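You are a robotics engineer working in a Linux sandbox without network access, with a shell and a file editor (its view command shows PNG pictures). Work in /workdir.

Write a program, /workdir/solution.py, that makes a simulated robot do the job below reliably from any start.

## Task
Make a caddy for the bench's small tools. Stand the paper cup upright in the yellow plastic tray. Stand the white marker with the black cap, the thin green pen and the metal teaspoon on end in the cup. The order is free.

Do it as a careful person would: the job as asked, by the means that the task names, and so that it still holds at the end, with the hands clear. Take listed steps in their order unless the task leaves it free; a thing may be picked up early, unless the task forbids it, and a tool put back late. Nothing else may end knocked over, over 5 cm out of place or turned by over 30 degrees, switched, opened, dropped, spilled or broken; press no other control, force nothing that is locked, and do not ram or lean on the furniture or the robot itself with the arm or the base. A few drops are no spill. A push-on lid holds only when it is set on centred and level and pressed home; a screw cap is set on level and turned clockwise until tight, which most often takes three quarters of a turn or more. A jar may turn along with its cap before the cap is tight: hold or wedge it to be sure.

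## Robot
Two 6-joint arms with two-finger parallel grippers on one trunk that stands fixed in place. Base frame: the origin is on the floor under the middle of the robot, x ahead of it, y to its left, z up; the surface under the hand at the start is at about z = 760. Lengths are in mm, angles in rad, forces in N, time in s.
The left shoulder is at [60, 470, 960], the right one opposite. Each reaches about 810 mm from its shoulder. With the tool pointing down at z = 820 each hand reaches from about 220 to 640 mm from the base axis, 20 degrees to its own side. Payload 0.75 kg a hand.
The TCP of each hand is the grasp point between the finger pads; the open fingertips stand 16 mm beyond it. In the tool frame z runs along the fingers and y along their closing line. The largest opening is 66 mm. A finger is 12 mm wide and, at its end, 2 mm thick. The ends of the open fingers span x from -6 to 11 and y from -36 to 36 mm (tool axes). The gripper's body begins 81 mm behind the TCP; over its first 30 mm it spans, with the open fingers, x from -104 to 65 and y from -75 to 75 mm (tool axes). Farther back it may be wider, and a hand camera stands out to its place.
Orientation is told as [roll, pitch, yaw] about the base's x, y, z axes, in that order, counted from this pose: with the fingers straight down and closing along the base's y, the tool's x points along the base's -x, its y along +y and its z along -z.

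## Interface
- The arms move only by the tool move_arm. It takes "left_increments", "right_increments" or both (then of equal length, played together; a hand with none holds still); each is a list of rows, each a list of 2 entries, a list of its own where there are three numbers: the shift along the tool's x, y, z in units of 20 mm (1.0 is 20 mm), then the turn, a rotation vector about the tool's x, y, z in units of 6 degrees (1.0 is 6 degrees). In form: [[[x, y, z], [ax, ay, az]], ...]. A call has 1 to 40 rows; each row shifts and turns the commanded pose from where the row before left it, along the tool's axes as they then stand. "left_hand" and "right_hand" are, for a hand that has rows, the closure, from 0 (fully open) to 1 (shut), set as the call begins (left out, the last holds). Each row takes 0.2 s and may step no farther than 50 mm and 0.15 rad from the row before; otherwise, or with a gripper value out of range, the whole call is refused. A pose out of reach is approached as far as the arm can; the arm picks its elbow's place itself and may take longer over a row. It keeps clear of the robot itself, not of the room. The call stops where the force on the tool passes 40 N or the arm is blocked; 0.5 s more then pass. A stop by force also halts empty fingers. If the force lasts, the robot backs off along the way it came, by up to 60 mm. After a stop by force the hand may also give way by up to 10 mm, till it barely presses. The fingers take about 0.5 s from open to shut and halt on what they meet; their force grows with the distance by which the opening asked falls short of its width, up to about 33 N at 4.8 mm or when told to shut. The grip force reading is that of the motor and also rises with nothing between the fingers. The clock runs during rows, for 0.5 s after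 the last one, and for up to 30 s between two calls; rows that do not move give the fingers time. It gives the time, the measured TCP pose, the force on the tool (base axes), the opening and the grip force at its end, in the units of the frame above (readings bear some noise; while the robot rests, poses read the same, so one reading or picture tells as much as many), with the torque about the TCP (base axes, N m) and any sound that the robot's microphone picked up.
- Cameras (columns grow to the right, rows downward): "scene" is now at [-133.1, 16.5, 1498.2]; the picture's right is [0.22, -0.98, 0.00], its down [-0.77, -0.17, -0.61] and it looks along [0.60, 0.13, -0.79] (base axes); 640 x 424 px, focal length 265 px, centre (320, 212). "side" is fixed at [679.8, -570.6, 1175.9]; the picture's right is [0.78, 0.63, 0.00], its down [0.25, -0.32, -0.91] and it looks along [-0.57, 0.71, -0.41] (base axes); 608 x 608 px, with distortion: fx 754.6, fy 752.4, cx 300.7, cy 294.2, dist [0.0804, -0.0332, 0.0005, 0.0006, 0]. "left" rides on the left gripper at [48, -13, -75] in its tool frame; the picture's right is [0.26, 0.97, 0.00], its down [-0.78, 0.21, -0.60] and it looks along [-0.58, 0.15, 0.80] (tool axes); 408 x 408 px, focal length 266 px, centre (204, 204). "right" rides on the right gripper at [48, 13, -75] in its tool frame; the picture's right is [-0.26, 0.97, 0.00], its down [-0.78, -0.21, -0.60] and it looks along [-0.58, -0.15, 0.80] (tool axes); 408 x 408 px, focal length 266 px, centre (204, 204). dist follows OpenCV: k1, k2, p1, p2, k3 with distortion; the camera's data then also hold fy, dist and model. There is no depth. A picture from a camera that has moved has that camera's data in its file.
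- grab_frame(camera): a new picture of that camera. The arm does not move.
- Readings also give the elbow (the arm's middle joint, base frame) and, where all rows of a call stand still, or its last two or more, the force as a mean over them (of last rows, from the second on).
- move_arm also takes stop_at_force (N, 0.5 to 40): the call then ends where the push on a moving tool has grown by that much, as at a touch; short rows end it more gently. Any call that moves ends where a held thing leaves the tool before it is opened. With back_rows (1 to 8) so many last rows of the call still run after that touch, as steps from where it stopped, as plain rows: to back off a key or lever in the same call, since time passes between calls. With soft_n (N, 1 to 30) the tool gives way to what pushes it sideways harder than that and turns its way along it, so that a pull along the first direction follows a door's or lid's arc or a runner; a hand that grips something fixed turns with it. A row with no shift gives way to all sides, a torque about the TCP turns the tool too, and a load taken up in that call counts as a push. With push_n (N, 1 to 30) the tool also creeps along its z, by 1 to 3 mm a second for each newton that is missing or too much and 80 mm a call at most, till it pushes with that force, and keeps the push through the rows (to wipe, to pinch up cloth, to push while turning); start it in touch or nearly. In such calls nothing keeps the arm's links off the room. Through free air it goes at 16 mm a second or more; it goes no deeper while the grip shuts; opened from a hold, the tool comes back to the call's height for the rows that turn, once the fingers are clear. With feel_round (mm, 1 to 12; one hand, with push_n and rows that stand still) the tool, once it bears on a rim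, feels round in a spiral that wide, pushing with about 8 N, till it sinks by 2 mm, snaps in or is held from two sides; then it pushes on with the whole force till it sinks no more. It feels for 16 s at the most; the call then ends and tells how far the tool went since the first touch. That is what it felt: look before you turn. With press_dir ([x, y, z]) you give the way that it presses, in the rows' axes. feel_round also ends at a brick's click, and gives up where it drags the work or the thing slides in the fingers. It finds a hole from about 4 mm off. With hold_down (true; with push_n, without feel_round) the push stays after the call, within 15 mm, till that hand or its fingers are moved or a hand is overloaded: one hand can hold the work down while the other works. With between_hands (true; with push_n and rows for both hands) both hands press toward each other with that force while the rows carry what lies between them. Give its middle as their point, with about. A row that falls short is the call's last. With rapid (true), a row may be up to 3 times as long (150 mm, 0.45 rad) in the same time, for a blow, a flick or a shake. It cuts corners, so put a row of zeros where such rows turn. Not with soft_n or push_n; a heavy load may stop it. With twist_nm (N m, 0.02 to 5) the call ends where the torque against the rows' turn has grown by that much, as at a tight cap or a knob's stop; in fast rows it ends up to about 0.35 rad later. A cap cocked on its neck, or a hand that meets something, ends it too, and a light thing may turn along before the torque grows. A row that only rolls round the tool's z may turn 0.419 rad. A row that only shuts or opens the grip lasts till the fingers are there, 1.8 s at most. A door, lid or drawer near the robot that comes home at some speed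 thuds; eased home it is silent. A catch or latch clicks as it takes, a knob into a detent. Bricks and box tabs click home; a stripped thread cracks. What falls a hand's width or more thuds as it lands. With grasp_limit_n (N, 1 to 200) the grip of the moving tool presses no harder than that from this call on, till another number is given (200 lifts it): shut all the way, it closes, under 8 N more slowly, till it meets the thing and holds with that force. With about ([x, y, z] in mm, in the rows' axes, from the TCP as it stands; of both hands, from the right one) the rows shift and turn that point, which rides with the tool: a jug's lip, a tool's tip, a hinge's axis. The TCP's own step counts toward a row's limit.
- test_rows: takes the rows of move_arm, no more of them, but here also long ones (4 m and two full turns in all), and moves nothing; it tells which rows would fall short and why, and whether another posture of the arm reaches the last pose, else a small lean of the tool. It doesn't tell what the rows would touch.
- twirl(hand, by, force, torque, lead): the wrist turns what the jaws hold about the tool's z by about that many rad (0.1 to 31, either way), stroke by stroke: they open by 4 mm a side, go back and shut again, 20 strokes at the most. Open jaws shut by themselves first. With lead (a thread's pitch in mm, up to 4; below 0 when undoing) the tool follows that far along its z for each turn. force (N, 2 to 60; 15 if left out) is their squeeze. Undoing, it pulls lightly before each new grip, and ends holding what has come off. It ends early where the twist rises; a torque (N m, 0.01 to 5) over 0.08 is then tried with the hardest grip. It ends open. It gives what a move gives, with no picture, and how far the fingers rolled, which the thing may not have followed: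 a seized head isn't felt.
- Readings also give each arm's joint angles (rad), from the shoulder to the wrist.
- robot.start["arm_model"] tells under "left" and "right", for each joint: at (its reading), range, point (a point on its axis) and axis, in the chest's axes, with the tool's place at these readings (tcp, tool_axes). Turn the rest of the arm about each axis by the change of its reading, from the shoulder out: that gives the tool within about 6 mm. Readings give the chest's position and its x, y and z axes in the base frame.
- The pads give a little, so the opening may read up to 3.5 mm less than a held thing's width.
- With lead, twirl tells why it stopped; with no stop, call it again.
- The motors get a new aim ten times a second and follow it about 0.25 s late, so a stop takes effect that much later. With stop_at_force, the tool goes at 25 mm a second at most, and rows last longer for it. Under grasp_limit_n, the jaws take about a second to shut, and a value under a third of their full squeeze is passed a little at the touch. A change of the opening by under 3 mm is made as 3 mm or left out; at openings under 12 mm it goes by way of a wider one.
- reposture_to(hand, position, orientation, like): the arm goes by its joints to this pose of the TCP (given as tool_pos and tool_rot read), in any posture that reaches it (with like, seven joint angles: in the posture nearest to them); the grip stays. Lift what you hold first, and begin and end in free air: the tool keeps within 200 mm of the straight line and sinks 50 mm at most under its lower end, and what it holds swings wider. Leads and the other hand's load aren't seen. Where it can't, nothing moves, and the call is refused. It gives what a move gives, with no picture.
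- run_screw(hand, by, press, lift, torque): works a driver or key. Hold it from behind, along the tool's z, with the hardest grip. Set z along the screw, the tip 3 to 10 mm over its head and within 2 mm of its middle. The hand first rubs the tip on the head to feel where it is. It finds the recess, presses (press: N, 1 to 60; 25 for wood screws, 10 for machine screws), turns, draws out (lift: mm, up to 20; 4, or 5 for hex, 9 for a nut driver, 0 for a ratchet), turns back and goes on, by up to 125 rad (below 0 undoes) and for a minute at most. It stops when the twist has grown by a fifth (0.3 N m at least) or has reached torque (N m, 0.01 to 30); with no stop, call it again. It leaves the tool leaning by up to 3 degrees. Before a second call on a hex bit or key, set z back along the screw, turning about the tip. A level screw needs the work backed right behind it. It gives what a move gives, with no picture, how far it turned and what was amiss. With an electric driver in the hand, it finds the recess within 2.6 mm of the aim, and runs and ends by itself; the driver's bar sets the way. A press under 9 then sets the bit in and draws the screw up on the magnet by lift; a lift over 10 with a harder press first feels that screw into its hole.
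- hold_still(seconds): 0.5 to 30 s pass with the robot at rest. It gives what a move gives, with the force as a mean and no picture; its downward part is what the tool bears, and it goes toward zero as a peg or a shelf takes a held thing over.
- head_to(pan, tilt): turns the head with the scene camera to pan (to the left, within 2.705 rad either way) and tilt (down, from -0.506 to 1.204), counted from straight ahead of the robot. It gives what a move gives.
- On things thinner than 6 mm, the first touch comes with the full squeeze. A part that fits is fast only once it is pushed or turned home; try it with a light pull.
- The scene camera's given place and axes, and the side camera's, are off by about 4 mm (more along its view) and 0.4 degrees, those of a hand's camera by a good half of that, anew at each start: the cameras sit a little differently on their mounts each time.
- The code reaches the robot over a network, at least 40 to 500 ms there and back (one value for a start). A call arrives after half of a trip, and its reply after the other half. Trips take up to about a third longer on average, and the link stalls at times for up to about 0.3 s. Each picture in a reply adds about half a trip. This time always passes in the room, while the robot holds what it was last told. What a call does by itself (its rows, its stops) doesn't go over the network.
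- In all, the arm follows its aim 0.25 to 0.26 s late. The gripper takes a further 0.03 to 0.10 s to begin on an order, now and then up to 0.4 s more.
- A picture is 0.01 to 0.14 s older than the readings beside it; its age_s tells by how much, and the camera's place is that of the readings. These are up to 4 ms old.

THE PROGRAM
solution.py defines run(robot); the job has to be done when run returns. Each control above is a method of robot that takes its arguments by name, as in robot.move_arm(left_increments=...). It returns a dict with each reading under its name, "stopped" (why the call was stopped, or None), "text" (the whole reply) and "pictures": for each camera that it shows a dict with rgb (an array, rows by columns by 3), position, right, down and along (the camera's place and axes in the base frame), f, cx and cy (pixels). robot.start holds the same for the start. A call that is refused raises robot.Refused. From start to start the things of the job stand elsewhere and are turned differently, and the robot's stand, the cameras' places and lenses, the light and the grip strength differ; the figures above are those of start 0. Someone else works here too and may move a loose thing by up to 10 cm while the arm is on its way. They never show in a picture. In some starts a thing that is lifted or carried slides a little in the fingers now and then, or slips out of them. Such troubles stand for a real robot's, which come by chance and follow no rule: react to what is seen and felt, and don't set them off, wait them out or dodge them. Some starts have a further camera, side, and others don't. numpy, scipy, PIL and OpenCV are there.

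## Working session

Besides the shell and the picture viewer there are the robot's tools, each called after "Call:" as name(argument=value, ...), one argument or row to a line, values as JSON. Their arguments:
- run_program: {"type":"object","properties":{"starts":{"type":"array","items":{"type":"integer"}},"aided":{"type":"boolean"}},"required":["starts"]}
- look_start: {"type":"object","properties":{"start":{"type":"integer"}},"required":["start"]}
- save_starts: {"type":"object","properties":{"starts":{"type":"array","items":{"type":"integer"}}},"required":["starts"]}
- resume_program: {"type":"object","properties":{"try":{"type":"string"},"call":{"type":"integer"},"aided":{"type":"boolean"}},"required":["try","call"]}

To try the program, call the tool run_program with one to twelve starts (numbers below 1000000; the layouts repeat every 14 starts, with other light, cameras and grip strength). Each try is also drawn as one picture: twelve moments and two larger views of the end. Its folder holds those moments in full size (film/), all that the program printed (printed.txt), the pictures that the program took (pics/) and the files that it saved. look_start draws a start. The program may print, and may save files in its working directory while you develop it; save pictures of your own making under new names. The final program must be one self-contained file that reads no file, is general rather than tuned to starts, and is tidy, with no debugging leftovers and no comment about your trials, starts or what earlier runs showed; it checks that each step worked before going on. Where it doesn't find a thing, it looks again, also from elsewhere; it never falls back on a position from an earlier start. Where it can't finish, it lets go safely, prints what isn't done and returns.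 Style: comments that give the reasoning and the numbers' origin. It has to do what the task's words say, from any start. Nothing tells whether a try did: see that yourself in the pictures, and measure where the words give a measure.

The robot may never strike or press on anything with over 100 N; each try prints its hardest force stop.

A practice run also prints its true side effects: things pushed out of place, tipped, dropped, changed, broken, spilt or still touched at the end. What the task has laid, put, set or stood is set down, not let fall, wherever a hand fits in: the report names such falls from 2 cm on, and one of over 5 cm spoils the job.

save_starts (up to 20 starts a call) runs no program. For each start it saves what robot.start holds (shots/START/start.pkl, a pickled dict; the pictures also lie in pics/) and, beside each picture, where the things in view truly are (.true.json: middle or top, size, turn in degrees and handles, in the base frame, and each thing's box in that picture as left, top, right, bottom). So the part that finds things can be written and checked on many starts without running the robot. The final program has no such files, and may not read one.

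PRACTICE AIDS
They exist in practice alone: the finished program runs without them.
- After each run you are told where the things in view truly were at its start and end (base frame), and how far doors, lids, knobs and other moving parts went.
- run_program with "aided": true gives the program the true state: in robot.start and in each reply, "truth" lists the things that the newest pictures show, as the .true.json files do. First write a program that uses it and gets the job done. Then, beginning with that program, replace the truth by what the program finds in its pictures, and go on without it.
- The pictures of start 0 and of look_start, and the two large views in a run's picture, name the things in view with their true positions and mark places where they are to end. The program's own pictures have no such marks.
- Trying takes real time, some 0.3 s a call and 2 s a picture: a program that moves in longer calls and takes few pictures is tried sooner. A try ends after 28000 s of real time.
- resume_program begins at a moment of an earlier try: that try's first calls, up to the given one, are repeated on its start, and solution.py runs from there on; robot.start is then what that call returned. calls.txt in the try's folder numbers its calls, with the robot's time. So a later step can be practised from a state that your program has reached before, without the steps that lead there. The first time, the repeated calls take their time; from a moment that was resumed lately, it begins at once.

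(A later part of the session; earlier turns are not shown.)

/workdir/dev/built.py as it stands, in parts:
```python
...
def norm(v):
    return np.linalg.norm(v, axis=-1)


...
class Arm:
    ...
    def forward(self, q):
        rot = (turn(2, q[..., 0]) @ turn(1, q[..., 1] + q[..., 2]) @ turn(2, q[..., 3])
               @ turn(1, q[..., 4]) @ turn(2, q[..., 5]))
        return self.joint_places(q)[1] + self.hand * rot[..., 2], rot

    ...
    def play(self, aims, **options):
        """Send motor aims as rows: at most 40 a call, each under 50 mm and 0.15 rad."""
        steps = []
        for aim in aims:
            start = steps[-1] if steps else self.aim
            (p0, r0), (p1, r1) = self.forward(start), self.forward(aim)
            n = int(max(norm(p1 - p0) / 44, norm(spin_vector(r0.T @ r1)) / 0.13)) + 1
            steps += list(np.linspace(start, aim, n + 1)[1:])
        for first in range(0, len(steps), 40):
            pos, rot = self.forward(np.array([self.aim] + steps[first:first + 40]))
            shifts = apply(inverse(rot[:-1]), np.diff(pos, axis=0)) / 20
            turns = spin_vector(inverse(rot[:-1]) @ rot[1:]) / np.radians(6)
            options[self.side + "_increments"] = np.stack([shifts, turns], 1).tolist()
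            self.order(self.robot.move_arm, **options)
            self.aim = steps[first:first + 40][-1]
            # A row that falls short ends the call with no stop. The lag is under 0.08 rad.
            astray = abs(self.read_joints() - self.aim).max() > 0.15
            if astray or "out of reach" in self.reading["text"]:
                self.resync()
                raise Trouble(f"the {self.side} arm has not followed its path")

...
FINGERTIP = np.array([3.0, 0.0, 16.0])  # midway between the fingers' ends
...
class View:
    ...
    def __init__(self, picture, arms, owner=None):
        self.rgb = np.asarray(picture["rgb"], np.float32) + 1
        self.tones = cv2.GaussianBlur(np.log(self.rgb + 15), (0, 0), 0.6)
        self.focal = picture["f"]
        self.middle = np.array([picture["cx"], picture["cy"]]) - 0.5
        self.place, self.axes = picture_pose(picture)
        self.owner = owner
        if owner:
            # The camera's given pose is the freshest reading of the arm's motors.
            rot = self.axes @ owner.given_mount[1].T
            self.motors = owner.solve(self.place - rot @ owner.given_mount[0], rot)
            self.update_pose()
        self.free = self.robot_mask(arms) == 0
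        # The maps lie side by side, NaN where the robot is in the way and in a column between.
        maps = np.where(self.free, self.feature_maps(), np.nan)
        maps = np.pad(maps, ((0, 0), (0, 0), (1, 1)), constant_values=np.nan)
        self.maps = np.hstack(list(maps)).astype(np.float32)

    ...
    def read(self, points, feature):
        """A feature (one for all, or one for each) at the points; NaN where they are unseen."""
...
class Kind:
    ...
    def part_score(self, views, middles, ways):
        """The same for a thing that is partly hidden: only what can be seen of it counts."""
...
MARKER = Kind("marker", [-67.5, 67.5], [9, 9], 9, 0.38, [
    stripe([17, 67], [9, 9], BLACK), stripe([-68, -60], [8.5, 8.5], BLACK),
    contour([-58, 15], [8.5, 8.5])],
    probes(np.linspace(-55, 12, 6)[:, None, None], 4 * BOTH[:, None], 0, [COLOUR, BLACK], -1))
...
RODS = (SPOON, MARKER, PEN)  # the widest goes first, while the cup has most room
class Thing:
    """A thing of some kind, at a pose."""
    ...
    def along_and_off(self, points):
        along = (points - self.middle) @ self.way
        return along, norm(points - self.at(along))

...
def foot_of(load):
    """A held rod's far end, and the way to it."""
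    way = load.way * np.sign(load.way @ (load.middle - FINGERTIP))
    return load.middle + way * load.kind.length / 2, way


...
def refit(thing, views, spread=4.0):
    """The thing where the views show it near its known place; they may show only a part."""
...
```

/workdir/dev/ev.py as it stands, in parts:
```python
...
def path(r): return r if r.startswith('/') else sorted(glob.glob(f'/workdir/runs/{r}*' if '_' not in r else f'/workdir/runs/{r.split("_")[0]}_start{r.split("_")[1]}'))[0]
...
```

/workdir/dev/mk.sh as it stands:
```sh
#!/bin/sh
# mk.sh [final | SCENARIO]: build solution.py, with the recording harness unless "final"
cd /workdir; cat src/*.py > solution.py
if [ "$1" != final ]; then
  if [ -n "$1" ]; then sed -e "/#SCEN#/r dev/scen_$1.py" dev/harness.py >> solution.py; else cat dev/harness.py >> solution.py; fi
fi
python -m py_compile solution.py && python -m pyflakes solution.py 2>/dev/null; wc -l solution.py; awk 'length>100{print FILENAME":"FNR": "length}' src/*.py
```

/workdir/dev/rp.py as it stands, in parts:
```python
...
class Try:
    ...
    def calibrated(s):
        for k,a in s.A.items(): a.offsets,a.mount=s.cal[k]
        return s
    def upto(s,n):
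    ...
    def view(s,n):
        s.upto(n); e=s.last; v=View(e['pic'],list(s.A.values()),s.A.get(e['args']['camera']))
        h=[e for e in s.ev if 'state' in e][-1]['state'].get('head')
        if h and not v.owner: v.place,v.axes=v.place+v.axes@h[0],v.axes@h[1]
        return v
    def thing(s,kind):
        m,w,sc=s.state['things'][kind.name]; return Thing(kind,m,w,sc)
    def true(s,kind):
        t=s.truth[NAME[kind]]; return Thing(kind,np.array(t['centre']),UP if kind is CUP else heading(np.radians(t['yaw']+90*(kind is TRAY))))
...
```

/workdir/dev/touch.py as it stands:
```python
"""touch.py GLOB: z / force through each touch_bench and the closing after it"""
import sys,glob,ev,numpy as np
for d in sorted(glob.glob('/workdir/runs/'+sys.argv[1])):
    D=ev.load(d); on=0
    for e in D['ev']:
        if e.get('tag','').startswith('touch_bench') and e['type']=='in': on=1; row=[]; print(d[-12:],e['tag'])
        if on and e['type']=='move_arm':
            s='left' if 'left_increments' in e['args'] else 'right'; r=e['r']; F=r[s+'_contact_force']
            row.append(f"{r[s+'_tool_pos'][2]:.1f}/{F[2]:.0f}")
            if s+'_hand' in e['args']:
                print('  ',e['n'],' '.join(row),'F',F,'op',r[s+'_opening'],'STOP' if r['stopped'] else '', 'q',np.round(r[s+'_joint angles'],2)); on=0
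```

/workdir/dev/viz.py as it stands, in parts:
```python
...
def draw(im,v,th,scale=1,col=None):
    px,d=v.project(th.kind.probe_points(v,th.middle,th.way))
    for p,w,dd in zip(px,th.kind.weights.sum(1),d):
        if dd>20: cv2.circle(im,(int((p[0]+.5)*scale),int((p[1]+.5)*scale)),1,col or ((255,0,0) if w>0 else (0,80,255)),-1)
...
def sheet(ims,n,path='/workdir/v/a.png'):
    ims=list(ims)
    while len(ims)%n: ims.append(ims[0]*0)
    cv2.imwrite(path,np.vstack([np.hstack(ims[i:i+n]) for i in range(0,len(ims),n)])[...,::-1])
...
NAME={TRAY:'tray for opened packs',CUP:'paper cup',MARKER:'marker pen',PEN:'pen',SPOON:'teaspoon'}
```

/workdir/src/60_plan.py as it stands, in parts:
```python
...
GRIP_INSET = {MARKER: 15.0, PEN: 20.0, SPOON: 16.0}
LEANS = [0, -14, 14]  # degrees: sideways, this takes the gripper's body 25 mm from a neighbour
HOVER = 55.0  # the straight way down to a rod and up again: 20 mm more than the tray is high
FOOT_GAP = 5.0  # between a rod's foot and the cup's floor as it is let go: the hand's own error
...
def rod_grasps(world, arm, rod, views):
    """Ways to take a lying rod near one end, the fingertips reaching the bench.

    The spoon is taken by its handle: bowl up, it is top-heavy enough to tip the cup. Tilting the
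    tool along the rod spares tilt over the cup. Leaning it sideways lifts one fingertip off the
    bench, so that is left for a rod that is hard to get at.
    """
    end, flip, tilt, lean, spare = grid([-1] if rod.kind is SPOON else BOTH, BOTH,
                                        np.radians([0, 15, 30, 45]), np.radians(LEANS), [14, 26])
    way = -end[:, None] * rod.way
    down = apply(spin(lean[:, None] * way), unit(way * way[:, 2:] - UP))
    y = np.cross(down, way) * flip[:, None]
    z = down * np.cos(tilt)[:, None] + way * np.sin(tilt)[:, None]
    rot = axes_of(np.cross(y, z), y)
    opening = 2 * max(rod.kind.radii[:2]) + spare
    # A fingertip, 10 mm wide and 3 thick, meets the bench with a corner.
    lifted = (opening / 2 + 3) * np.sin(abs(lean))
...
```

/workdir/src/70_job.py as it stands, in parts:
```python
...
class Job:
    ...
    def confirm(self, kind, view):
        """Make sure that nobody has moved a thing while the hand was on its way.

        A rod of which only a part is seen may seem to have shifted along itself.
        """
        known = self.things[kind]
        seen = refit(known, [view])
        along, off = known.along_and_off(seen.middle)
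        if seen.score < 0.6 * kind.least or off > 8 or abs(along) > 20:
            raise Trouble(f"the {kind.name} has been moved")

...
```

```bash
cd /workdir/dev; for r in 025_0 025_9 025_11 025_13; do echo == $r; python ev.py $r 60 999 | grep -E "TROUBLE|plan |op .* F(2|3)[0-9]|stop|paper ->" | cut -c1-210; done
```

```text
== 025_0
  << plan teaspoon cost 42.7 right op 23.0
  << plan teaspoon cost 41.7 right op 23.0
86 r t206 (253,-21,777) op 1.4 F33.0 teaspo->(253,-57,772) y-78 t77 
87 r t208 (254,-22,830) op 1.4 F32.9 teaspo->(255,-58,825) y-77 t77 
89 r t213 (355,59,1043) op 1.4 F33.3 teaspo->(364,53,1008) y-51 t101 
90 r t214 (356,59,1038) op 1.4 F33.1 teaspo->(365,53,1004) y-53 t100 
91 r t215 (355,62,1039) op 1.4 F32.8 teaspo->(364,56,1004) y-51 t101 
92 r t216 (352,62,1047) op 1.4 F32.8 teaspo->(362,56,1013) y-50 t101 
95 r t219 (378,61,1042) op 1.4 F32.9 teaspo->(382,59,1007) y-62 t94 
97 r t225 (389,66,889) op 1.4 F32.4 teaspo->(393,64,853) y-64 t94 
  << plan marker cost 17.2 left op 32
  << plan marker cost 16.3 left op 32
133 l t303 (312,153,788) op 0.0 F25.3 marker->(291,158,768) y-9 t62 
   TROUBLE check_grip  the marker is not in the hand
   TROUBLE pick_rod marker the marker is not in the hand
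   TROUBLE stand_rod marker the marker is not in the hand
134 l t304 (311,149,789) op 29.8 F0.1 marker->(290,168,768) y-7 t56 ['stops so far: 1, the hardest at 44 N', 'stopped in row 1 (left hand): the force on the tool passed its limit at 44 N (the readings are from 
   TROUBLE let_go left stopped in row 1 (left hand): the force on the tool passed its limit at 44 N (the readings are from after the stop) marker (367,146,781) e(77,-22,13) t0 s0.78;
   TROUBLE back_off  stopped in row 1 (left hand): the force on the tool passed its limit at 44 N (the readings are from after the stop)
  << plan marker cost 15.0 left op 32
  << plan marker cost 14.0 left op 44
156 l t337 (228,142,779) op 15.6 F32.9 
157 l t340 (227,144,834) op 15.6 F33.1 marker->(288,149,823) y5 t36 
159 l t346 (395,58,1067) op 15.6 F32.9 marker->(383,45,996) y51 t83 
161 l t348 (395,55,1068) op 15.6 F33.2 marker->(382,42,997) y51 t84 
162 l t350 (393,53,1069) op 15.6 F32.9 marker->(380,41,998) y54 t84 
164 l t356 (396,36,927) op 15.6 F33.1 paper ->(382,47,820) y-95 t0 marker->(380,23,861) y45 t85 teaspo->(382,62,831) y-40 t109 
165 l t357 (395,35,926) op 27.8 F0.9 paper ->(383,49,821) y-94 t3 marker->(380,51,836) y-88 t104 teaspo->(379,62,831) y-37 t112 
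166 l t359 (398,58,940) op 27.6 F0.1 paper ->(384,46,820) y-94 t0 marker->(380,52,834) y-87 t105 teaspo->(380,63,830) y-35 t123 
  << plan pen cost 15.4 left op 36
  << plan pen cost 15.0 left op 36
194 l t409 (346,289,781) op 7.8 F33.4 
195 l t411 (344,288,837) op 7.8 F33.0 pen->(305,258,820) y41 t1 
197 l t420 (385,63,1158) op 7.8 F33.2 pen->(373,38,1093) y134 t93 
198 l t422 (409,48,1071) op 7.8 F32.5 pen->(387,28,1006) y-11 t90 
201 l t429 (433,52,907) op 7.8 F33.2 pen->(407,33,846) y-6 t91 
== 025_9
61 l t187 (365,193,883) op 3.8 F10.4 paper ->(396,221,830) y131 t1 
62 l t189 (364,193,875) op 3.8 F10.9 paper ->(394,221,822) y130 t1 
63 l t190 (364,193,875) op 19.8 F0.0 paper ->(394,223,820) y130 t0 
  << plan teaspoon cost 46.8 left op 23.0
  << plan teaspoon cost 45.8 left op 23.0
88 l t237 (307,-36,777) op 1.6 F25.3 teaspo->(293,0,770) y105 t73 
89 l t239 (309,-35,829) op 1.6 F25.2 teaspo->(294,1,822) y105 t73 
91 l t245 (375,210,1041) op 1.6 F25.6 teaspo->(387,214,1011) y34 t99 
95 l t249 (373,206,1041) op 1.6 F25.3 teaspo->(383,209,1010) y37 t96 
97 l t255 (379,205,886) op 1.6 F24.6 paper ->(390,222,820) y130 t0 teaspo->(390,207,854) y38 t96 
98 l t256 (379,205,885) op 13.4 F0.1 paper ->(388,221,820) y130 t0 teaspo->(387,202,834) y41 t96 
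  << plan marker cost 13.0 left op 44
  << plan marker cost 12.6 left op 44
127 l t304 (448,414,776) op 18.2 F25.3 marker->(395,413,770) y2 t3 
128 l t306 (450,416,832) op 17.9 F25.4 marker->(397,414,826) y3 t7 
130 l t308 (461,402,917) op 0.0 F19.1 marker->(453,421,770) y2 t90 ['stopped in row 5 (left hand): the held thing left the tool; the commanded pose is now the measured one']
   TROUBLE aim_rod left stopped in row 5 (left hand): the held thing left the tool
   TROUBLE stand_rod marker stopped in row 5 (left hand): the held thing left the tool
  << plan marker cost 14.1 left op 44
  << plan marker cost 12.7 left op 44
159 l t356 (506,422,776) op 16.6 F24.7 
160 l t359 (508,423,836) op 16.6 F24.7 marker->(455,421,829) y3 t90 
162 l t366 (385,197,1045) op 16.6 F25.2 marker->(394,204,1000) y-104 t90 
164 l t368 (385,196,1048) op 16.6 F24.7 marker->(395,203,1004) y-103 t90 
166 l t374 (371,211,894) op 16.6 F24.4 marker->(384,218,847) y-106 t90 
  << plan pen cost 14.2 left op 36
  << plan pen cost 12.2 left op 36
194 l t423 (389,499,776) op 8.0 F25.4 
195 l t426 (387,499,828) op 8.0 F24.8 pen->(332,478,818) y18 t0 
197 l t433 (391,229,1051) op 8.0 F24.9 pen->(395,225,1002) y-35 t88 
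198 l t434 (393,228,1053) op 8.0 F24.7 pen->(397,224,1003) y-31 t88 
200 l t440 (400,230,903) op 8.0 F24.9 pen->(408,227,850) y-49 t88 teaspo->(387,200,835) y39 t93 
== 025_11
68 l t171 (361,20,872) op 2.2 F9.9 paper ->(400,5,817) y-96 t0 
69 l t173 (361,21,919) op 2.2 F9.9 paper ->(399,6,864) y-96 t0 
70 l t180 (366,170,922) op 2.2 F10.1 paper ->(371,215,865) y10 t1 
72 l t183 (366,168,884) op 2.2 F10.2 paper ->(372,213,827) y10 t0 
73 l t185 (366,166,877) op 2.2 F9.8 paper ->(372,212,821) y10 t1 
  << plan teaspoon cost 40.0 left op 23.0
  << plan teaspoon cost 39.5 left op 23.0
   TROUBLE check_grip  the teaspoon is not in the hand
   TROUBLE pick_rod teaspoon the teaspoon is not in the hand
   TROUBLE stand_rod teaspoon the teaspoon is not in the hand
  << plan teaspoon cost 41.6 left op 23.0
  << plan teaspoon cost 39.6 left op 23.0
   TROUBLE check_grip  the teaspoon is not in the hand
   TROUBLE pick_rod teaspoon the teaspoon is not in the hand
   TROUBLE stand_rod teaspoon the teaspoon is not in the hand
  << plan teaspoon cost 41.8 left op 23.0
  << plan teaspoon cost 39.6 left op 23.0
155 l t363 (263,4,799) op 0.0 F15.1 teaspo->(265,-41,767) y-74 t18 ['stopped in row 3 (left hand): the held thing left the tool; the commanded pose is now the measured one']
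   TROUBLE pick_rod teaspoon stopped in row 3 (left hand): the held thing left the tool
   TROUBLE stand_rod teaspoon stopped in row 3 (left hand): the held thing left the tool
  << plan marker cost 9.8 left op 44
  << plan marker cost 9.9 left op 44
175 l t402 (420,342,779) op 19.2 F20.2 
  << plan pen cost 11.0 left op 36
  << plan pen cost 10.0 left op 36
212 l t475 (371,443,833) op 11.2 F20.1 pen->(362,503,820) y96 t0 
215 l t481 (372,209,1054) op 11.2 F20.2 pen->(370,212,1001) y122 t79 
== 025_13
  << plan teaspoon cost 40.2 right op 23.0
  << plan teaspoon cost 39.4 right op 23.0
84 r t175 (301,-108,781) op 0.0 F25.6 teaspo->(302,-66,767) y80 t12 
   TROUBLE check_grip  the teaspoon is not in the hand
   TROUBLE pick_rod teaspoon the teaspoon is not in the hand
   TROUBLE stand_rod teaspoon the teaspoon is not in the hand
  << plan teaspoon cost 40.2 right op 23.0
  << plan teaspoon cost 40.2 right op 23.0
110 r t225 (300,-101,783) op 7.0 F33.0 teaspo->(302,-70,767) y80 t17 
111 r t227 (298,-100,838) op 7.3 F33.0 teaspo->(301,-70,820) y80 t17 
113 r t235 (436,6,1058) op 7.3 F32.9 teaspo->(432,12,1012) y-95 t76 
114 r t236 (435,7,1052) op 7.3 F33.1 teaspo->(431,12,1006) y-98 t75 
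115 r t237 (434,8,1052) op 7.3 F33.0 teaspo->(429,13,1006) y-99 t75 
116 r t238 (434,9,1054) op 7.3 F33.0 teaspo->(431,15,1007) y-95 t76 
118 r t244 (444,9,892) op 7.3 F33.1 teaspo->(437,15,850) y-98 t75 
  << plan marker cost 12.7 left op 44
  << plan marker cost 11.0 left op 44
156 l t322 (493,231,775) op 19.2 F33.1 
157 l t324 (492,231,830) op 18.9 F32.7 marker->(495,180,825) y92 t0 
159 l t331 (426,-12,1038) op 18.9 F32.5 marker->(431,-9,996) y-57 t83 
161 l t334 (427,-13,1041) op 18.9 F32.9 marker->(433,-10,1000) y-52 t84 
163 l t339 (413,-18,888) op 18.6 F33.3 marker->(424,-13,842) y-65 t82 teaspo->(432,20,835) y-77 t76 
  << plan pen cost 13.2 left op 36
  << plan pen cost 12.7 left op 36
190 l t380 (361,261,775) op 7.8 F32.8 
191 l t382 (363,261,833) op 7.8 F32.8 pen->(312,231,823) y26 t1 
193 l t388 (414,7,1048) op 7.8 F33.5 pen->(417,5,1000) y-22 t87 
194 l t390 (413,4,1048) op 7.8 F33.0 pen->(416,3,999) y-25 t87 
196 l t395 (445,-4,896) op 7.8 F33.0 pen->(451,-4,845) y-25 t87 teaspo->(436,20,835) y-79 t73 
```

```bash
cd /workdir/dev; python ev.py 025_0 112 168 -v -p | cut -c1-200; python touch.py 025_start0
```

```text
112 l t266 (330,41,969) op 66.0 F0.0 
113 PIC left
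114 l t270 (432,107,1009) op 66.0 F0.1 
115 PIC left
  << judge_cup  yellow (377,54,778) e(-3,4,0) t0 s0.54; paper  (378,54,820) e(0,4,0) t90 s0.50; teaspo (374,84,834) e(-3,16,2) t69 s0.25; 
116 l t279 (371,178,882) op 66.0 F0.1 
117 PIC left
  << locate marker left marker (365,148,769) e(-5,5,0) t0 s0.78; 
  << plan marker cost 16.3 left op 32
118 l t285 (310,153,831) op 66.0 F0.0 
119 l t286 (309,154,830) op 32.0 F0.0 
120 PIC left
121 l t289 (310,153,800) op 32.0 F0.0 marker->(288,168,769) y-4 t0 
122 l t290 (310,154,798) op 32.0 F0.1 
123 PIC left
124 l t292 (310,149,793) op 31.6 F0.0 marker->(289,164,768) y-4 t24 
125 l t293 (310,149,793) op 31.4 F0.2 marker->(289,165,768) y-4 t27 
126 l t294 (310,147,792) op 31.2 F0.0 marker->(289,164,768) y-4 t34 
127 l t295 (310,146,791) op 31.0 F0.0 marker->(289,164,768) y-5 t41 
128 l t296 (310,147,789) op 31.8 F0.1 marker->(289,166,768) y-4 t54 
129 l t297 (310,146,789) op 31.6 F0.1 marker->(289,166,768) y-4 t56 
130 l t298 (310,146,788) op 31.8 F0.1 
131 l t299 (310,146,789) op 32.0 F0.7 
132 l t300 (310,147,789) op 31.6 F0.1 
133 l t303 (312,153,788) op 0.0 F25.3 marker->(291,158,768) y-9 t62 
   TROUBLE check_grip  the marker is not in the hand
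   TROUBLE pick_rod marker the marker is not in the hand
   TROUBLE stand_rod marker the marker is not in the hand
134 l t304 (311,149,789) op 29.8 F0.1 marker->(290,168,768) y-7 t56 ['stops so far: 1, the hardest at 44 N', 'stopped in row 1 (left hand): the force on the tool passed its limit at 44 N (the readings
   TROUBLE let_go left stopped in row 1 (left hand): the force on the tool passed its limit at 44 N (the readings are from after the stop) marker (367,146,781) e(77,-22,13) t0 s0.78;
   TROUBLE back_off  stopped in row 1 (left hand): the force on the tool passed its limit at 44 N (the readings are from after the stop)
135 l t306 (314,151,841) op 0.8 F0.2 marker->(288,148,768) y5 t36 
  >> stand_rod marker
  << plan marker cost 15.0 left op 32
136 l t312 (365,179,878) op 0.8 F0.0 
137 l t313 (366,179,879) op 65.6 F0.1 
138 PIC left
139 l t316 (273,154,868) op 65.6 F0.1 
140 PIC left
  << locate marker left marker (282,153,769) e(-6,5,1) t0 s0.77; 
  << plan marker cost 14.0 left op 44
141 l t319 (227,137,840) op 65.6 F0.0 
142 l t321 (227,136,840) op 43.6 F0.2 
143 PIC left
144 l t323 (227,141,803) op 43.6 F0.1 
145 l t324 (228,140,802) op 43.6 F0.1 
146 l t325 (227,142,800) op 43.6 F0.0 
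147 PIC left
148 l t327 (227,142,785) op 43.6 F0.1 
149 l t328 (227,142,783) op 43.6 F0.1 
150 l t329 (227,142,782) op 43.6 F0.2 
151 l t330 (228,143,781) op 43.6 F0.0 
152 l t332 (228,143,779) op 43.4 F0.0 
153 l t333 (228,142,779) op 43.0 F0.0 
154 l t334 (228,142,779) op 42.8 F0.1 
155 l t335 (228,142,779) op 43.2 F0.0 
156 l t337 (228,142,779) op 15.6 F32.9 
157 l t340 (227,144,834) op 15.6 F33.1 marker->(288,149,823) y5 t36 
158 PIC scene
159 l t346 (395,58,1067) op 15.6 F32.9 marker->(383,45,996) y51 t83 
160 l t347 (396,57,1067) op 15.6 F32.9 
161 l t348 (395,55,1068) op 15.6 F33.2 marker->(382,42,997) y51 t84 
162 l t350 (393,53,1069) op 15.6 F32.9 marker->(380,41,998) y54 t84 
163 PIC scene
164 l t356 (396,36,927) op 15.6 F33.1 paper ->(382,47,820) y-95 t0 marker->(380,23,861) y45 t85 teaspo->(382,62,831) y-40 t109 
165 l t357 (395,35,926) op 27.8 F0.9 paper ->(383,49,821) y-94 t3 marker->(380,51,836) y-88 t104 teaspo->(379,62,831) y-37 t112 
  << let_go left marker (375,30,861) e(-5,-21,25) t85 s0.77; 
166 l t359 (398,58,940) op 27.6 F0.1 paper ->(384,46,820) y-94 t0 marker->(380,52,834) y-87 t105 teaspo->(380,63,830) y-35 t123 
167 l t360 (401,65,979) op 27.6 F0.1 
168 l t365 (434,110,1009) op 27.6 F0.1 
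s/025_start0 touch_bench right
   86 783.9/5 782.3/4 780.0/6 779.2/5 778.2/5 776.8/7 776.8/8 776.8/11 776.8/13 776.8/6 776.9/4 F [-0.8, -2.2, 4.2] op 1.4  q [ 1.  1.  0.  1.  0.  1. -1.]
s/025_start0 touch_bench left
   133 793.0/18 792.8/19 791.6/21 791.1/20 788.7/22 788.6/25 788.5/25 788.6/28 788.6/17 788.0/19 F [-4.6, 6.8, 18.6] op 0.0  q [ 1.  0.  0.  2. -1.  1.  2.]
s/025_start0 touch_bench left
   156 784.9/5 783.2/6 782.1/7 780.7/5 779.4/9 779.3/14 779.3/17 779.4/8 779.4/7 F [-0.3, 0.9, 6.6] op 15.6  q [ 1.  0.  0.  2.  0.  1. -2.]
s/025_start0 touch_bench left
   194 787.1/5 785.7/5 784.9/6 783.4/5 781.5/6 781.2/9 781.2/15 781.3/6 781.0/7 F [-1.3, 1.3, 6.6] op 7.8  q [ 0.  0.  0.  2.  0.  1. -2.]
```

```bash
cd /workdir/dev; cat > /tmp/j.py <<'EOF'
import sys; sys.path.insert(0,'/workdir/dev')
from rp import *
t=Try('025_0').calibrated(); A=t.A['left']
n=0
for e in t.ev:
    n=e.get('n',n)
    if e['type']=='play' and 158<=n<=165: print(n,'aim',A.forward(e['aims'][-1])[0],len(e['aims']))
    if 'n' in e and 158<=n<=166 and 'left_tool_pos' in e['r']: print('   ',n,e['r']['left_tool_pos'],e['r']['left_contact_force'],e['r']['left_tool_rot'],e['r']['left_joint angles'])
    if 'state' in e and 156<=n<=165 and e['state']['load']: 
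        l=Thing(MARKER,*e['state']['load'][1:]); print('      ',e['type'],e['tag'],foot_of(l),norm(foot_of(l)[0]-FINGERTIP))
ims=[]
for n in (120,123):
    v=t.view(n); th=t.thing(MARKER); s=refit(th,[v]); print(n,s.score,th.along_and_off(s.middle), th.kind.part_score([v],th.middle,th.way))
    im=np.clip(v.rgb*1.25*np.where(v.free,1,0.5)[...,None],0,255).astype(np.uint8); draw(im,v,s); ims.append(im)
sheet(ims,2)
EOF
python /tmp/j.py
```

```text
       in check_grip  (array([123.,   0.,   6.]), array([ 1.,  0., -0.])) 120.25150804610963
       out check_grip  (array([123.,   0.,   6.]), array([ 1.,  0., -0.])) 120.25150804610963
       in check_grip  (array([123.,   0.,   6.]), array([ 1.,  0., -0.])) 120.25150804610963
       out check_grip  (array([123.,   0.,   6.]), array([ 1.,  0., -0.])) 120.25150804610963
       out pick_rod marker (array([123.,   0.,   6.]), array([ 1.,  0., -0.])) 120.25150804610963
       in aim_rod left (array([123.,   0.,   6.]), array([ 1.,  0., -0.])) 120.25150804610963
158 aim [ 393.   50. 1068.] 28
    159 [395.0, 57.7, 1066.7] [-15.9, 8.0, 1.7] [-0.638, -1.515, -1.106] [0.529, 0.37, 0.0, 1.695, 1.702, 1.239, -2.047]
159 aim [ 393.   48. 1068.] 2
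    160 [395.5, 57.4, 1066.7] [-14.2, 8.6, 0.0] [-0.714, -1.513, -1.032] [0.529, 0.372, 0.0, 1.693, 1.703, 1.239, -2.042]
160 aim [ 391.   45. 1069.] 2
    161 [394.6, 54.9, 1068.5] [-14.7, 9.5, -0.6] [-0.712, -1.515, -1.039] [0.534, 0.374, 0.0, 1.686, 1.703, 1.239, -2.039]
161 aim [ 390.   44. 1069.] 2
    162 [392.8, 53.3, 1069.2] [-13.5, 9.4, -0.8] [-0.686, -1.51, -1.072] [0.538, 0.374, 0.0, 1.679, 1.693, 1.239, -2.026]
       in check_grip  (array([123.,   0.,   6.]), array([ 1.,  0., -0.])) 120.25150804610963
       out check_grip  (array([123.,   0.,   6.]), array([ 1.,  0., -0.])) 120.25150804610963
       in confirm_cup  (array([123.,   0.,   6.]), array([ 1.,  0., -0.])) 120.25150804610963
       out confirm_cup  (array([123.,   0.,   6.]), array([ 1.,  0., -0.])) 120.25150804610963
       out aim_rod left (array([123.,   0.,   6.]), array([ 1.,  0., -0.])) 120.25150804610963
163 aim [391.  31. 909.] 24
    164 [396.1, 36.3, 927.3] [-12.5, 10.2, 18.1] [-0.822, -1.524, -0.921] [0.569, 0.688, 0.0, 1.709, 1.847, 1.281, -2.395]
       in let_go left (array([123.,   0.,   6.]), array([ 1.,  0., -0.])) 120.25150804610963
164 aim [391.  31. 909.] 3
    165 [395.2, 34.8, 926.1] [-1.9, 2.4, 13.8] [-0.759, -1.524, -0.984] [0.572, 0.689, 0.0, 1.709, 1.847, 1.278, -2.4]
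165 aim [395.  56. 954.] 5
    166 [398.3, 58.4, 939.8] [13.6, -9.9, -9.6] [-0.815, -1.515, -0.923] [0.524, 0.63, 0.0, 1.761, 1.81, 1.302, -2.379]
120 0.735021367403025 (np.float64(5.080760321774198), np.float64(0.6666189958688349)) 0.4820473075870311
123 0.24250390789033077 (np.float64(-17.286525437689647), np.float64(0.7587010647780841)) 0.03164209438507644
```

View /workdir/v/a.png

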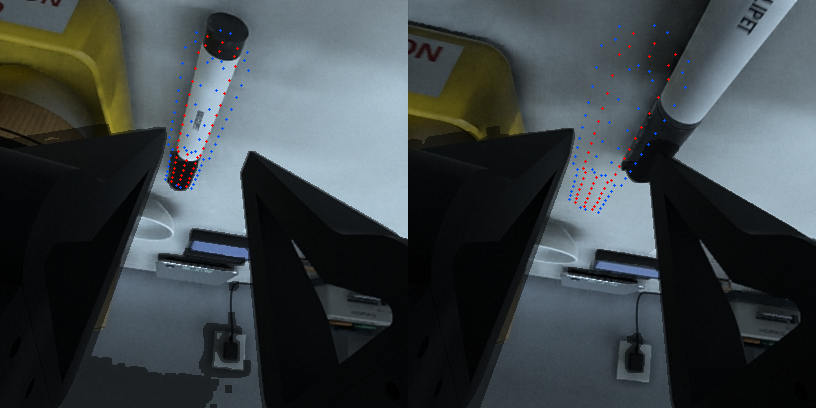

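```bash
cd /workdir/dev; cat > /tmp/k.py <<'EOF'
import sys; sys.path.insert(0,'/workdir/dev')
from rp import *
import multiprocessing as mp
K={k.name:k for k in NAME}
def one(f):
    out=[]
    try: t=Try(f).calibrated()
    except Exception: return out
    n=0; row=[]
    for e in list(t.ev):
        n=e.get('n',n)
        if e['type']=='in' and e['tag'].startswith('reach_for'): row=[]
        if e['type']=='in' and e['tag'].startswith('confirm '):
            kind=K.get(e['tag'][8:].strip())
            if not kind: continue
            v=t.view(n); th=Thing(kind,*e['state']['things'][kind.name]); s=refit(th,[v]); al,off=th.along_and_off(s.middle)
            t.upto(n+1); tr=t.true(kind); err=norm((tr.middle-th.middle)[:2])
            row.append((round(s.score,2),round(al),round(off),round(err)))
            out.append((kind.name,f[14:],n,len(row),round(th.score,2),*row[-1], round(s.score/row[0][0],2)))
    return out
with mp.Pool(2) as p: R=sum(p.map(one,sorted(glob.glob('/workdir/runs/01[3-9]_*')+glob.glob('/workdir/runs/02*'))),[])
pickle.dump(R,open('/tmp/conf.pkl','wb'))
for k in K:
    for i in (1,2):
        G=[r for r in R if r[0]==k and r[3]==i and r[8]<25]
        if G: print(k,i,len(G),'scores',np.sort([r[5] for r in G])[:8].tolist(),'med',np.median([r[5] for r in G]),'ratio',np.sort([r[9] for r in G])[:5].tolist(),'along',np.sort([abs(r[6]) for r in G])[-4:].tolist(),'off',np.sort([r[7] for r in G])[-4:].tolist())
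for r in R:
    if r[8]>=25: print(r)
EOF
time OMP_NUM_THREADS=1 python /tmp/k.py | sed 's/np.float64//g; s/np.float32//g'
```

```text
paper cup 1 44 scores [0.45, 0.47, 0.58, 0.6, 0.6, 0.61, 0.61, 0.62] med 0.7 ratio [0.99, 0.99, 0.99, 0.99, 0.99] along [0, 0, 0, 0] off [4, 4, 5, 9]
paper cup 2 31 scores [0.38, 0.51, 0.57, 0.58, 0.6, 0.6, 0.63, 0.63] med 0.69 ratio [0.8, 0.82, 0.84, 0.85, 0.86] along [0, 0, 0, 0] off [4, 4, 5, 6]
marker 1 40 scores [0.46, 0.47, 0.48, 0.48, 0.49, 0.49, 0.5, 0.51] med 0.6 ratio [0.99, 0.99, 0.99, 0.99, 0.99] along [7, 8, 11, 11] off [1, 1, 2, 2]
marker 2 27 scores [0.32, 0.44, 0.44, 0.45, 0.46, 0.46, 0.46, 0.47] med 0.49 ratio [0.64, 0.67, 0.68, 0.7, 0.72] along [8, 8, 9, 9] off [1, 2, 2, 2]
pen 1 42 scores [0.51, 0.66, 0.68, 0.69, 0.71, 0.72, 0.72, 0.74] med 0.81 ratio [0.99, 0.99, 0.99, 0.99, 0.99] along [3, 3, 4, 5] off [3, 3, 3, 3]
pen 2 27 scores [0.46, 0.65, 0.65, 0.65, 0.65, 0.66, 0.66, 0.66] med 0.8 ratio [0.85, 0.85, 0.85, 0.86, 0.89] along [4, 5, 8, 11] off [3, 3, 3, 3]
teaspoon 1 50 scores [0.37, 0.38, 0.38, 0.39, 0.39, 0.41, 0.43, 0.44] med 0.54 ratio [0.99, 0.99, 0.99, 0.99, 0.99] along [11, 12, 15, 18] off [2, 2, 2, 3]
teaspoon 2 34 scores [0.4, 0.41, 0.41, 0.43, 0.44, 0.44, 0.44, 0.46] med 0.51 ratio [0.79, 0.81, 0.81, 0.84, 0.84] along [9, 9, 10, 10] off [3, 3, 3, 3]
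('marker', '013_start10', 148, 1, 0.67, (0.09), 0, 1, 83, (1.02))
('teaspoon', '013_start8', 74, 1, 0.64, (0.08), -10, 1, 80, (1.01))
('teaspoon', '014_start11', 73, 1, 0.75, (0.03), -8, 14, 63, (0.96))
('teaspoon', '014_start12', 70, 1, 0.69, (0.01), 11, 0, 62, (0.96))
('teaspoon', '014_start15', 79, 1, 0.54, (0.09), 3, 3, 99, (1.01))
('paper cup', '014_start16', 47, 1, 0.48, (0.14), 0, 12, 59, (1.03))
('pen', '015_start24', 121, 1, 0.96, (0.84), 1, 0, 53, (1.0))
('pen', '015_start24', 123, 2, 0.96, (0.49), 19, 2, 53, (0.58))
('paper cup', '015_start25', 50, 1, 0.5, (0.12), 0, 4, 65, (1.01))
('paper cup', '017_start30', 46, 1, 0.64, (0.12), 0, 5, 54, (0.98))
('marker', '025_start0', 120, 1, 0.78, (0.74), 5, 1, 80, (0.99))
('marker', '025_start0', 123, 2, 0.78, (0.24), -17, 1, 78, (0.33))
('paper cup', '025_start11', 49, 1, 0.61, (0.18), 0, 13, 54, (0.98))
real	0m16.587s
user	0m26.029s
sys	0m3.209s
```

```bash
cd /workdir/dev; cat > /tmp/l.py <<'EOF'
import sys; sys.path.insert(0,'/workdir/dev')
from rp import *
for f in sorted(glob.glob('/workdir/runs/01[7-9]_*')+glob.glob('/workdir/runs/02*')):
    try: t=Try(f).calibrated()
    except Exception: continue
    out=[]
    for i,e in enumerate(t.ev):
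        if e['type']=='out' and e['tag'].startswith('aim_rod'):
            side=e['tag'].split()[1]; A=t.A[side]; name=e['state']['load'][0]
            pl=[x for x in t.ev[i:] if x['type']=='play'][0]; ms=[x for x in t.ev[i:] if x['type']=='move_arm'][:2]
            if len(ms)<2: continue
            t.upto(ms[0]['n']-1); c0=t.truth['paper cup']; t.upto(ms[0]['n']); c1=t.truth['paper cup']; z0=t.truth[NAME[{k.name:k for k in RODS}[name]]]['centre'][2]; t.upto(ms[1]['n']); c2=t.truth['paper cup'];z1=t.truth[NAME[{k.name:k for k in RODS}[name]]]['centre'][2]
            r=ms[0]['r']; out.append(f"{name[:3]} dz{r[side+'_tool_pos'][2]-A.forward(pl['aims'][-1])[0][2]:3.0f} F{r[side+'_contact_force'][2]:3.0f} fall{z0-z1:3.0f} cup{norm(np.subtract(c1['centre'],c0['centre'])):2.0f} t{c1['tilt']},{c2['tilt']}")
    print(f[14:].ljust(12),' | '.join(out))
EOF
OMP_NUM_THREADS=1 python /tmp/l.py
```

```text
017_start21  tea dz  1 F  6 fall  5 cup 0 t0,0 | mar dz -0 F  6 fall  5 cup 0 t0,0 | pen dz  9 F 20 fall 17 cup 2 t2,4
017_start29  tea dz-12 F  7 fall  2 cup 0 t0,0 | mar dz -2 F  5 fall  7 cup 0 t0,0 | pen dz -1 F  4 fall  5 cup 0 t0,0
017_start30  tea dz -5 F  4 fall  5 cup 0 t0,0 | mar dz -5 F  3 fall 12 cup 0 t0,0 | pen dz -4 F  4 fall 11 cup 0 t0,0
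017_start31  
020_start31  tea dz-12 F  5 fall  4 cup 0 t0,0 | mar dz -2 F  6 fall  7 cup 0 t0,0
020_start32  tea dz -9 F  5 fall  2 cup 0 t0,0 | mar dz 27 F 20 fall  1 cup12 t62,62
021_start31  tea dz-11 F  8 fall  8 cup 0 t0,0 | mar dz -3 F  4 fall  5 cup 0 t0,0 | pen dz -3 F  4 fall 14 cup 0 t0,0
021_start32  tea dz-11 F  4 fall  9 cup 0 t0,0 | mar dz -6 F  5 fall  2 cup 0 t0,0 | pen dz -3 F  4 fall 12 cup 0 t0,0
022_start33  tea dz -3 F  4 fall  5 cup 0 t0,0 | pen dz -3 F  5 fall 10 cup 0 t0,0
022_start34  tea dz -5 F  6 fall  1 cup 0 t0,0 | pen dz -6 F  5 fall  3 cup 0 t0,0
022_start35  pen dz  0 F  5 fall  5 cup 0 t0,0
022_start36  tea dz  6 F  5 fall 11 cup 0 t0,0 | pen dz  6 F  5 fall  8 cup10 t0,0
023_start1   mar dz -4 F  4 fall  5 cup 0 t0,0 | pen dz  3 F  7 fall  6 cup 0 t0,0
023_start3   mar dz -5 F  5 fall  6 cup 0 t0,0 | pen dz -6 F  5 fall  8 cup 0 t0,0
024_start1   tea dz -1 F  5 fall  8 cup 0 t0,16
024_start3   tea dz -1 F  9 fall 19 cup 3 t2,2 | mar dz -3 F  5 fall  8 cup 4 t0,0 | pen dz -2 F  5 fall 14 cup 0 t0,0
025_start0   tea dz -7 F  6 fall 19 cup 1 t0,0 | mar dz 19 F 18 fall 25 cup 6 t0,3 | pen dz -1 F  6 fall  7 cup 0 t0,0
025_start11  mar dz  7 F  6 fall  8 cup 0 t0,0 | pen dz  8 F  5 fall 10 cup 0 t0,0
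025_start13  tea dz -5 F  5 fall 15 cup 0 t0,0 | mar dz -5 F  4 fall  6 cup 0 t0,0 | pen dz -9 F  5 fall  6 cup 0 t0,0
025_start9   tea dz -2 F  7 fall 20 cup 4 t0,0 | mar dz  6 F  5 fall 12 cup 0 t0,0 | pen dz  6 F  6 fall 10 cup 0 t0,0
```

```bash
cd /workdir; python - <<'EOF'
p='src/70_job.py'; s=open(p).read()
s=s.replace("if seen.score < 0.6 * kind.least or off > 8 or abs(along) > 20:","if seen.score < 0.75 * kind.least or off > 8 or abs(along) > 16:")
open(p,'w').write(s)
p='src/60_plan.py'; s=open(p).read()
s=s.replace("LEANS = [0, -14, 14]  # degrees: sideways, this takes the gripper's body 25 mm from a neighbour\n","LEAN = np.radians(14)  # sideways: it takes the gripper's body 25 mm farther from a neighbour\n")
s=s.replace("np.radians(LEANS), [14, 26])","[0, -LEAN, LEAN], [14, 26])")
open(p,'w').write(s)
EOF
sh dev/mk.sh; cp -r src /tmp/src_v026
```

```text
1905 solution.py
```

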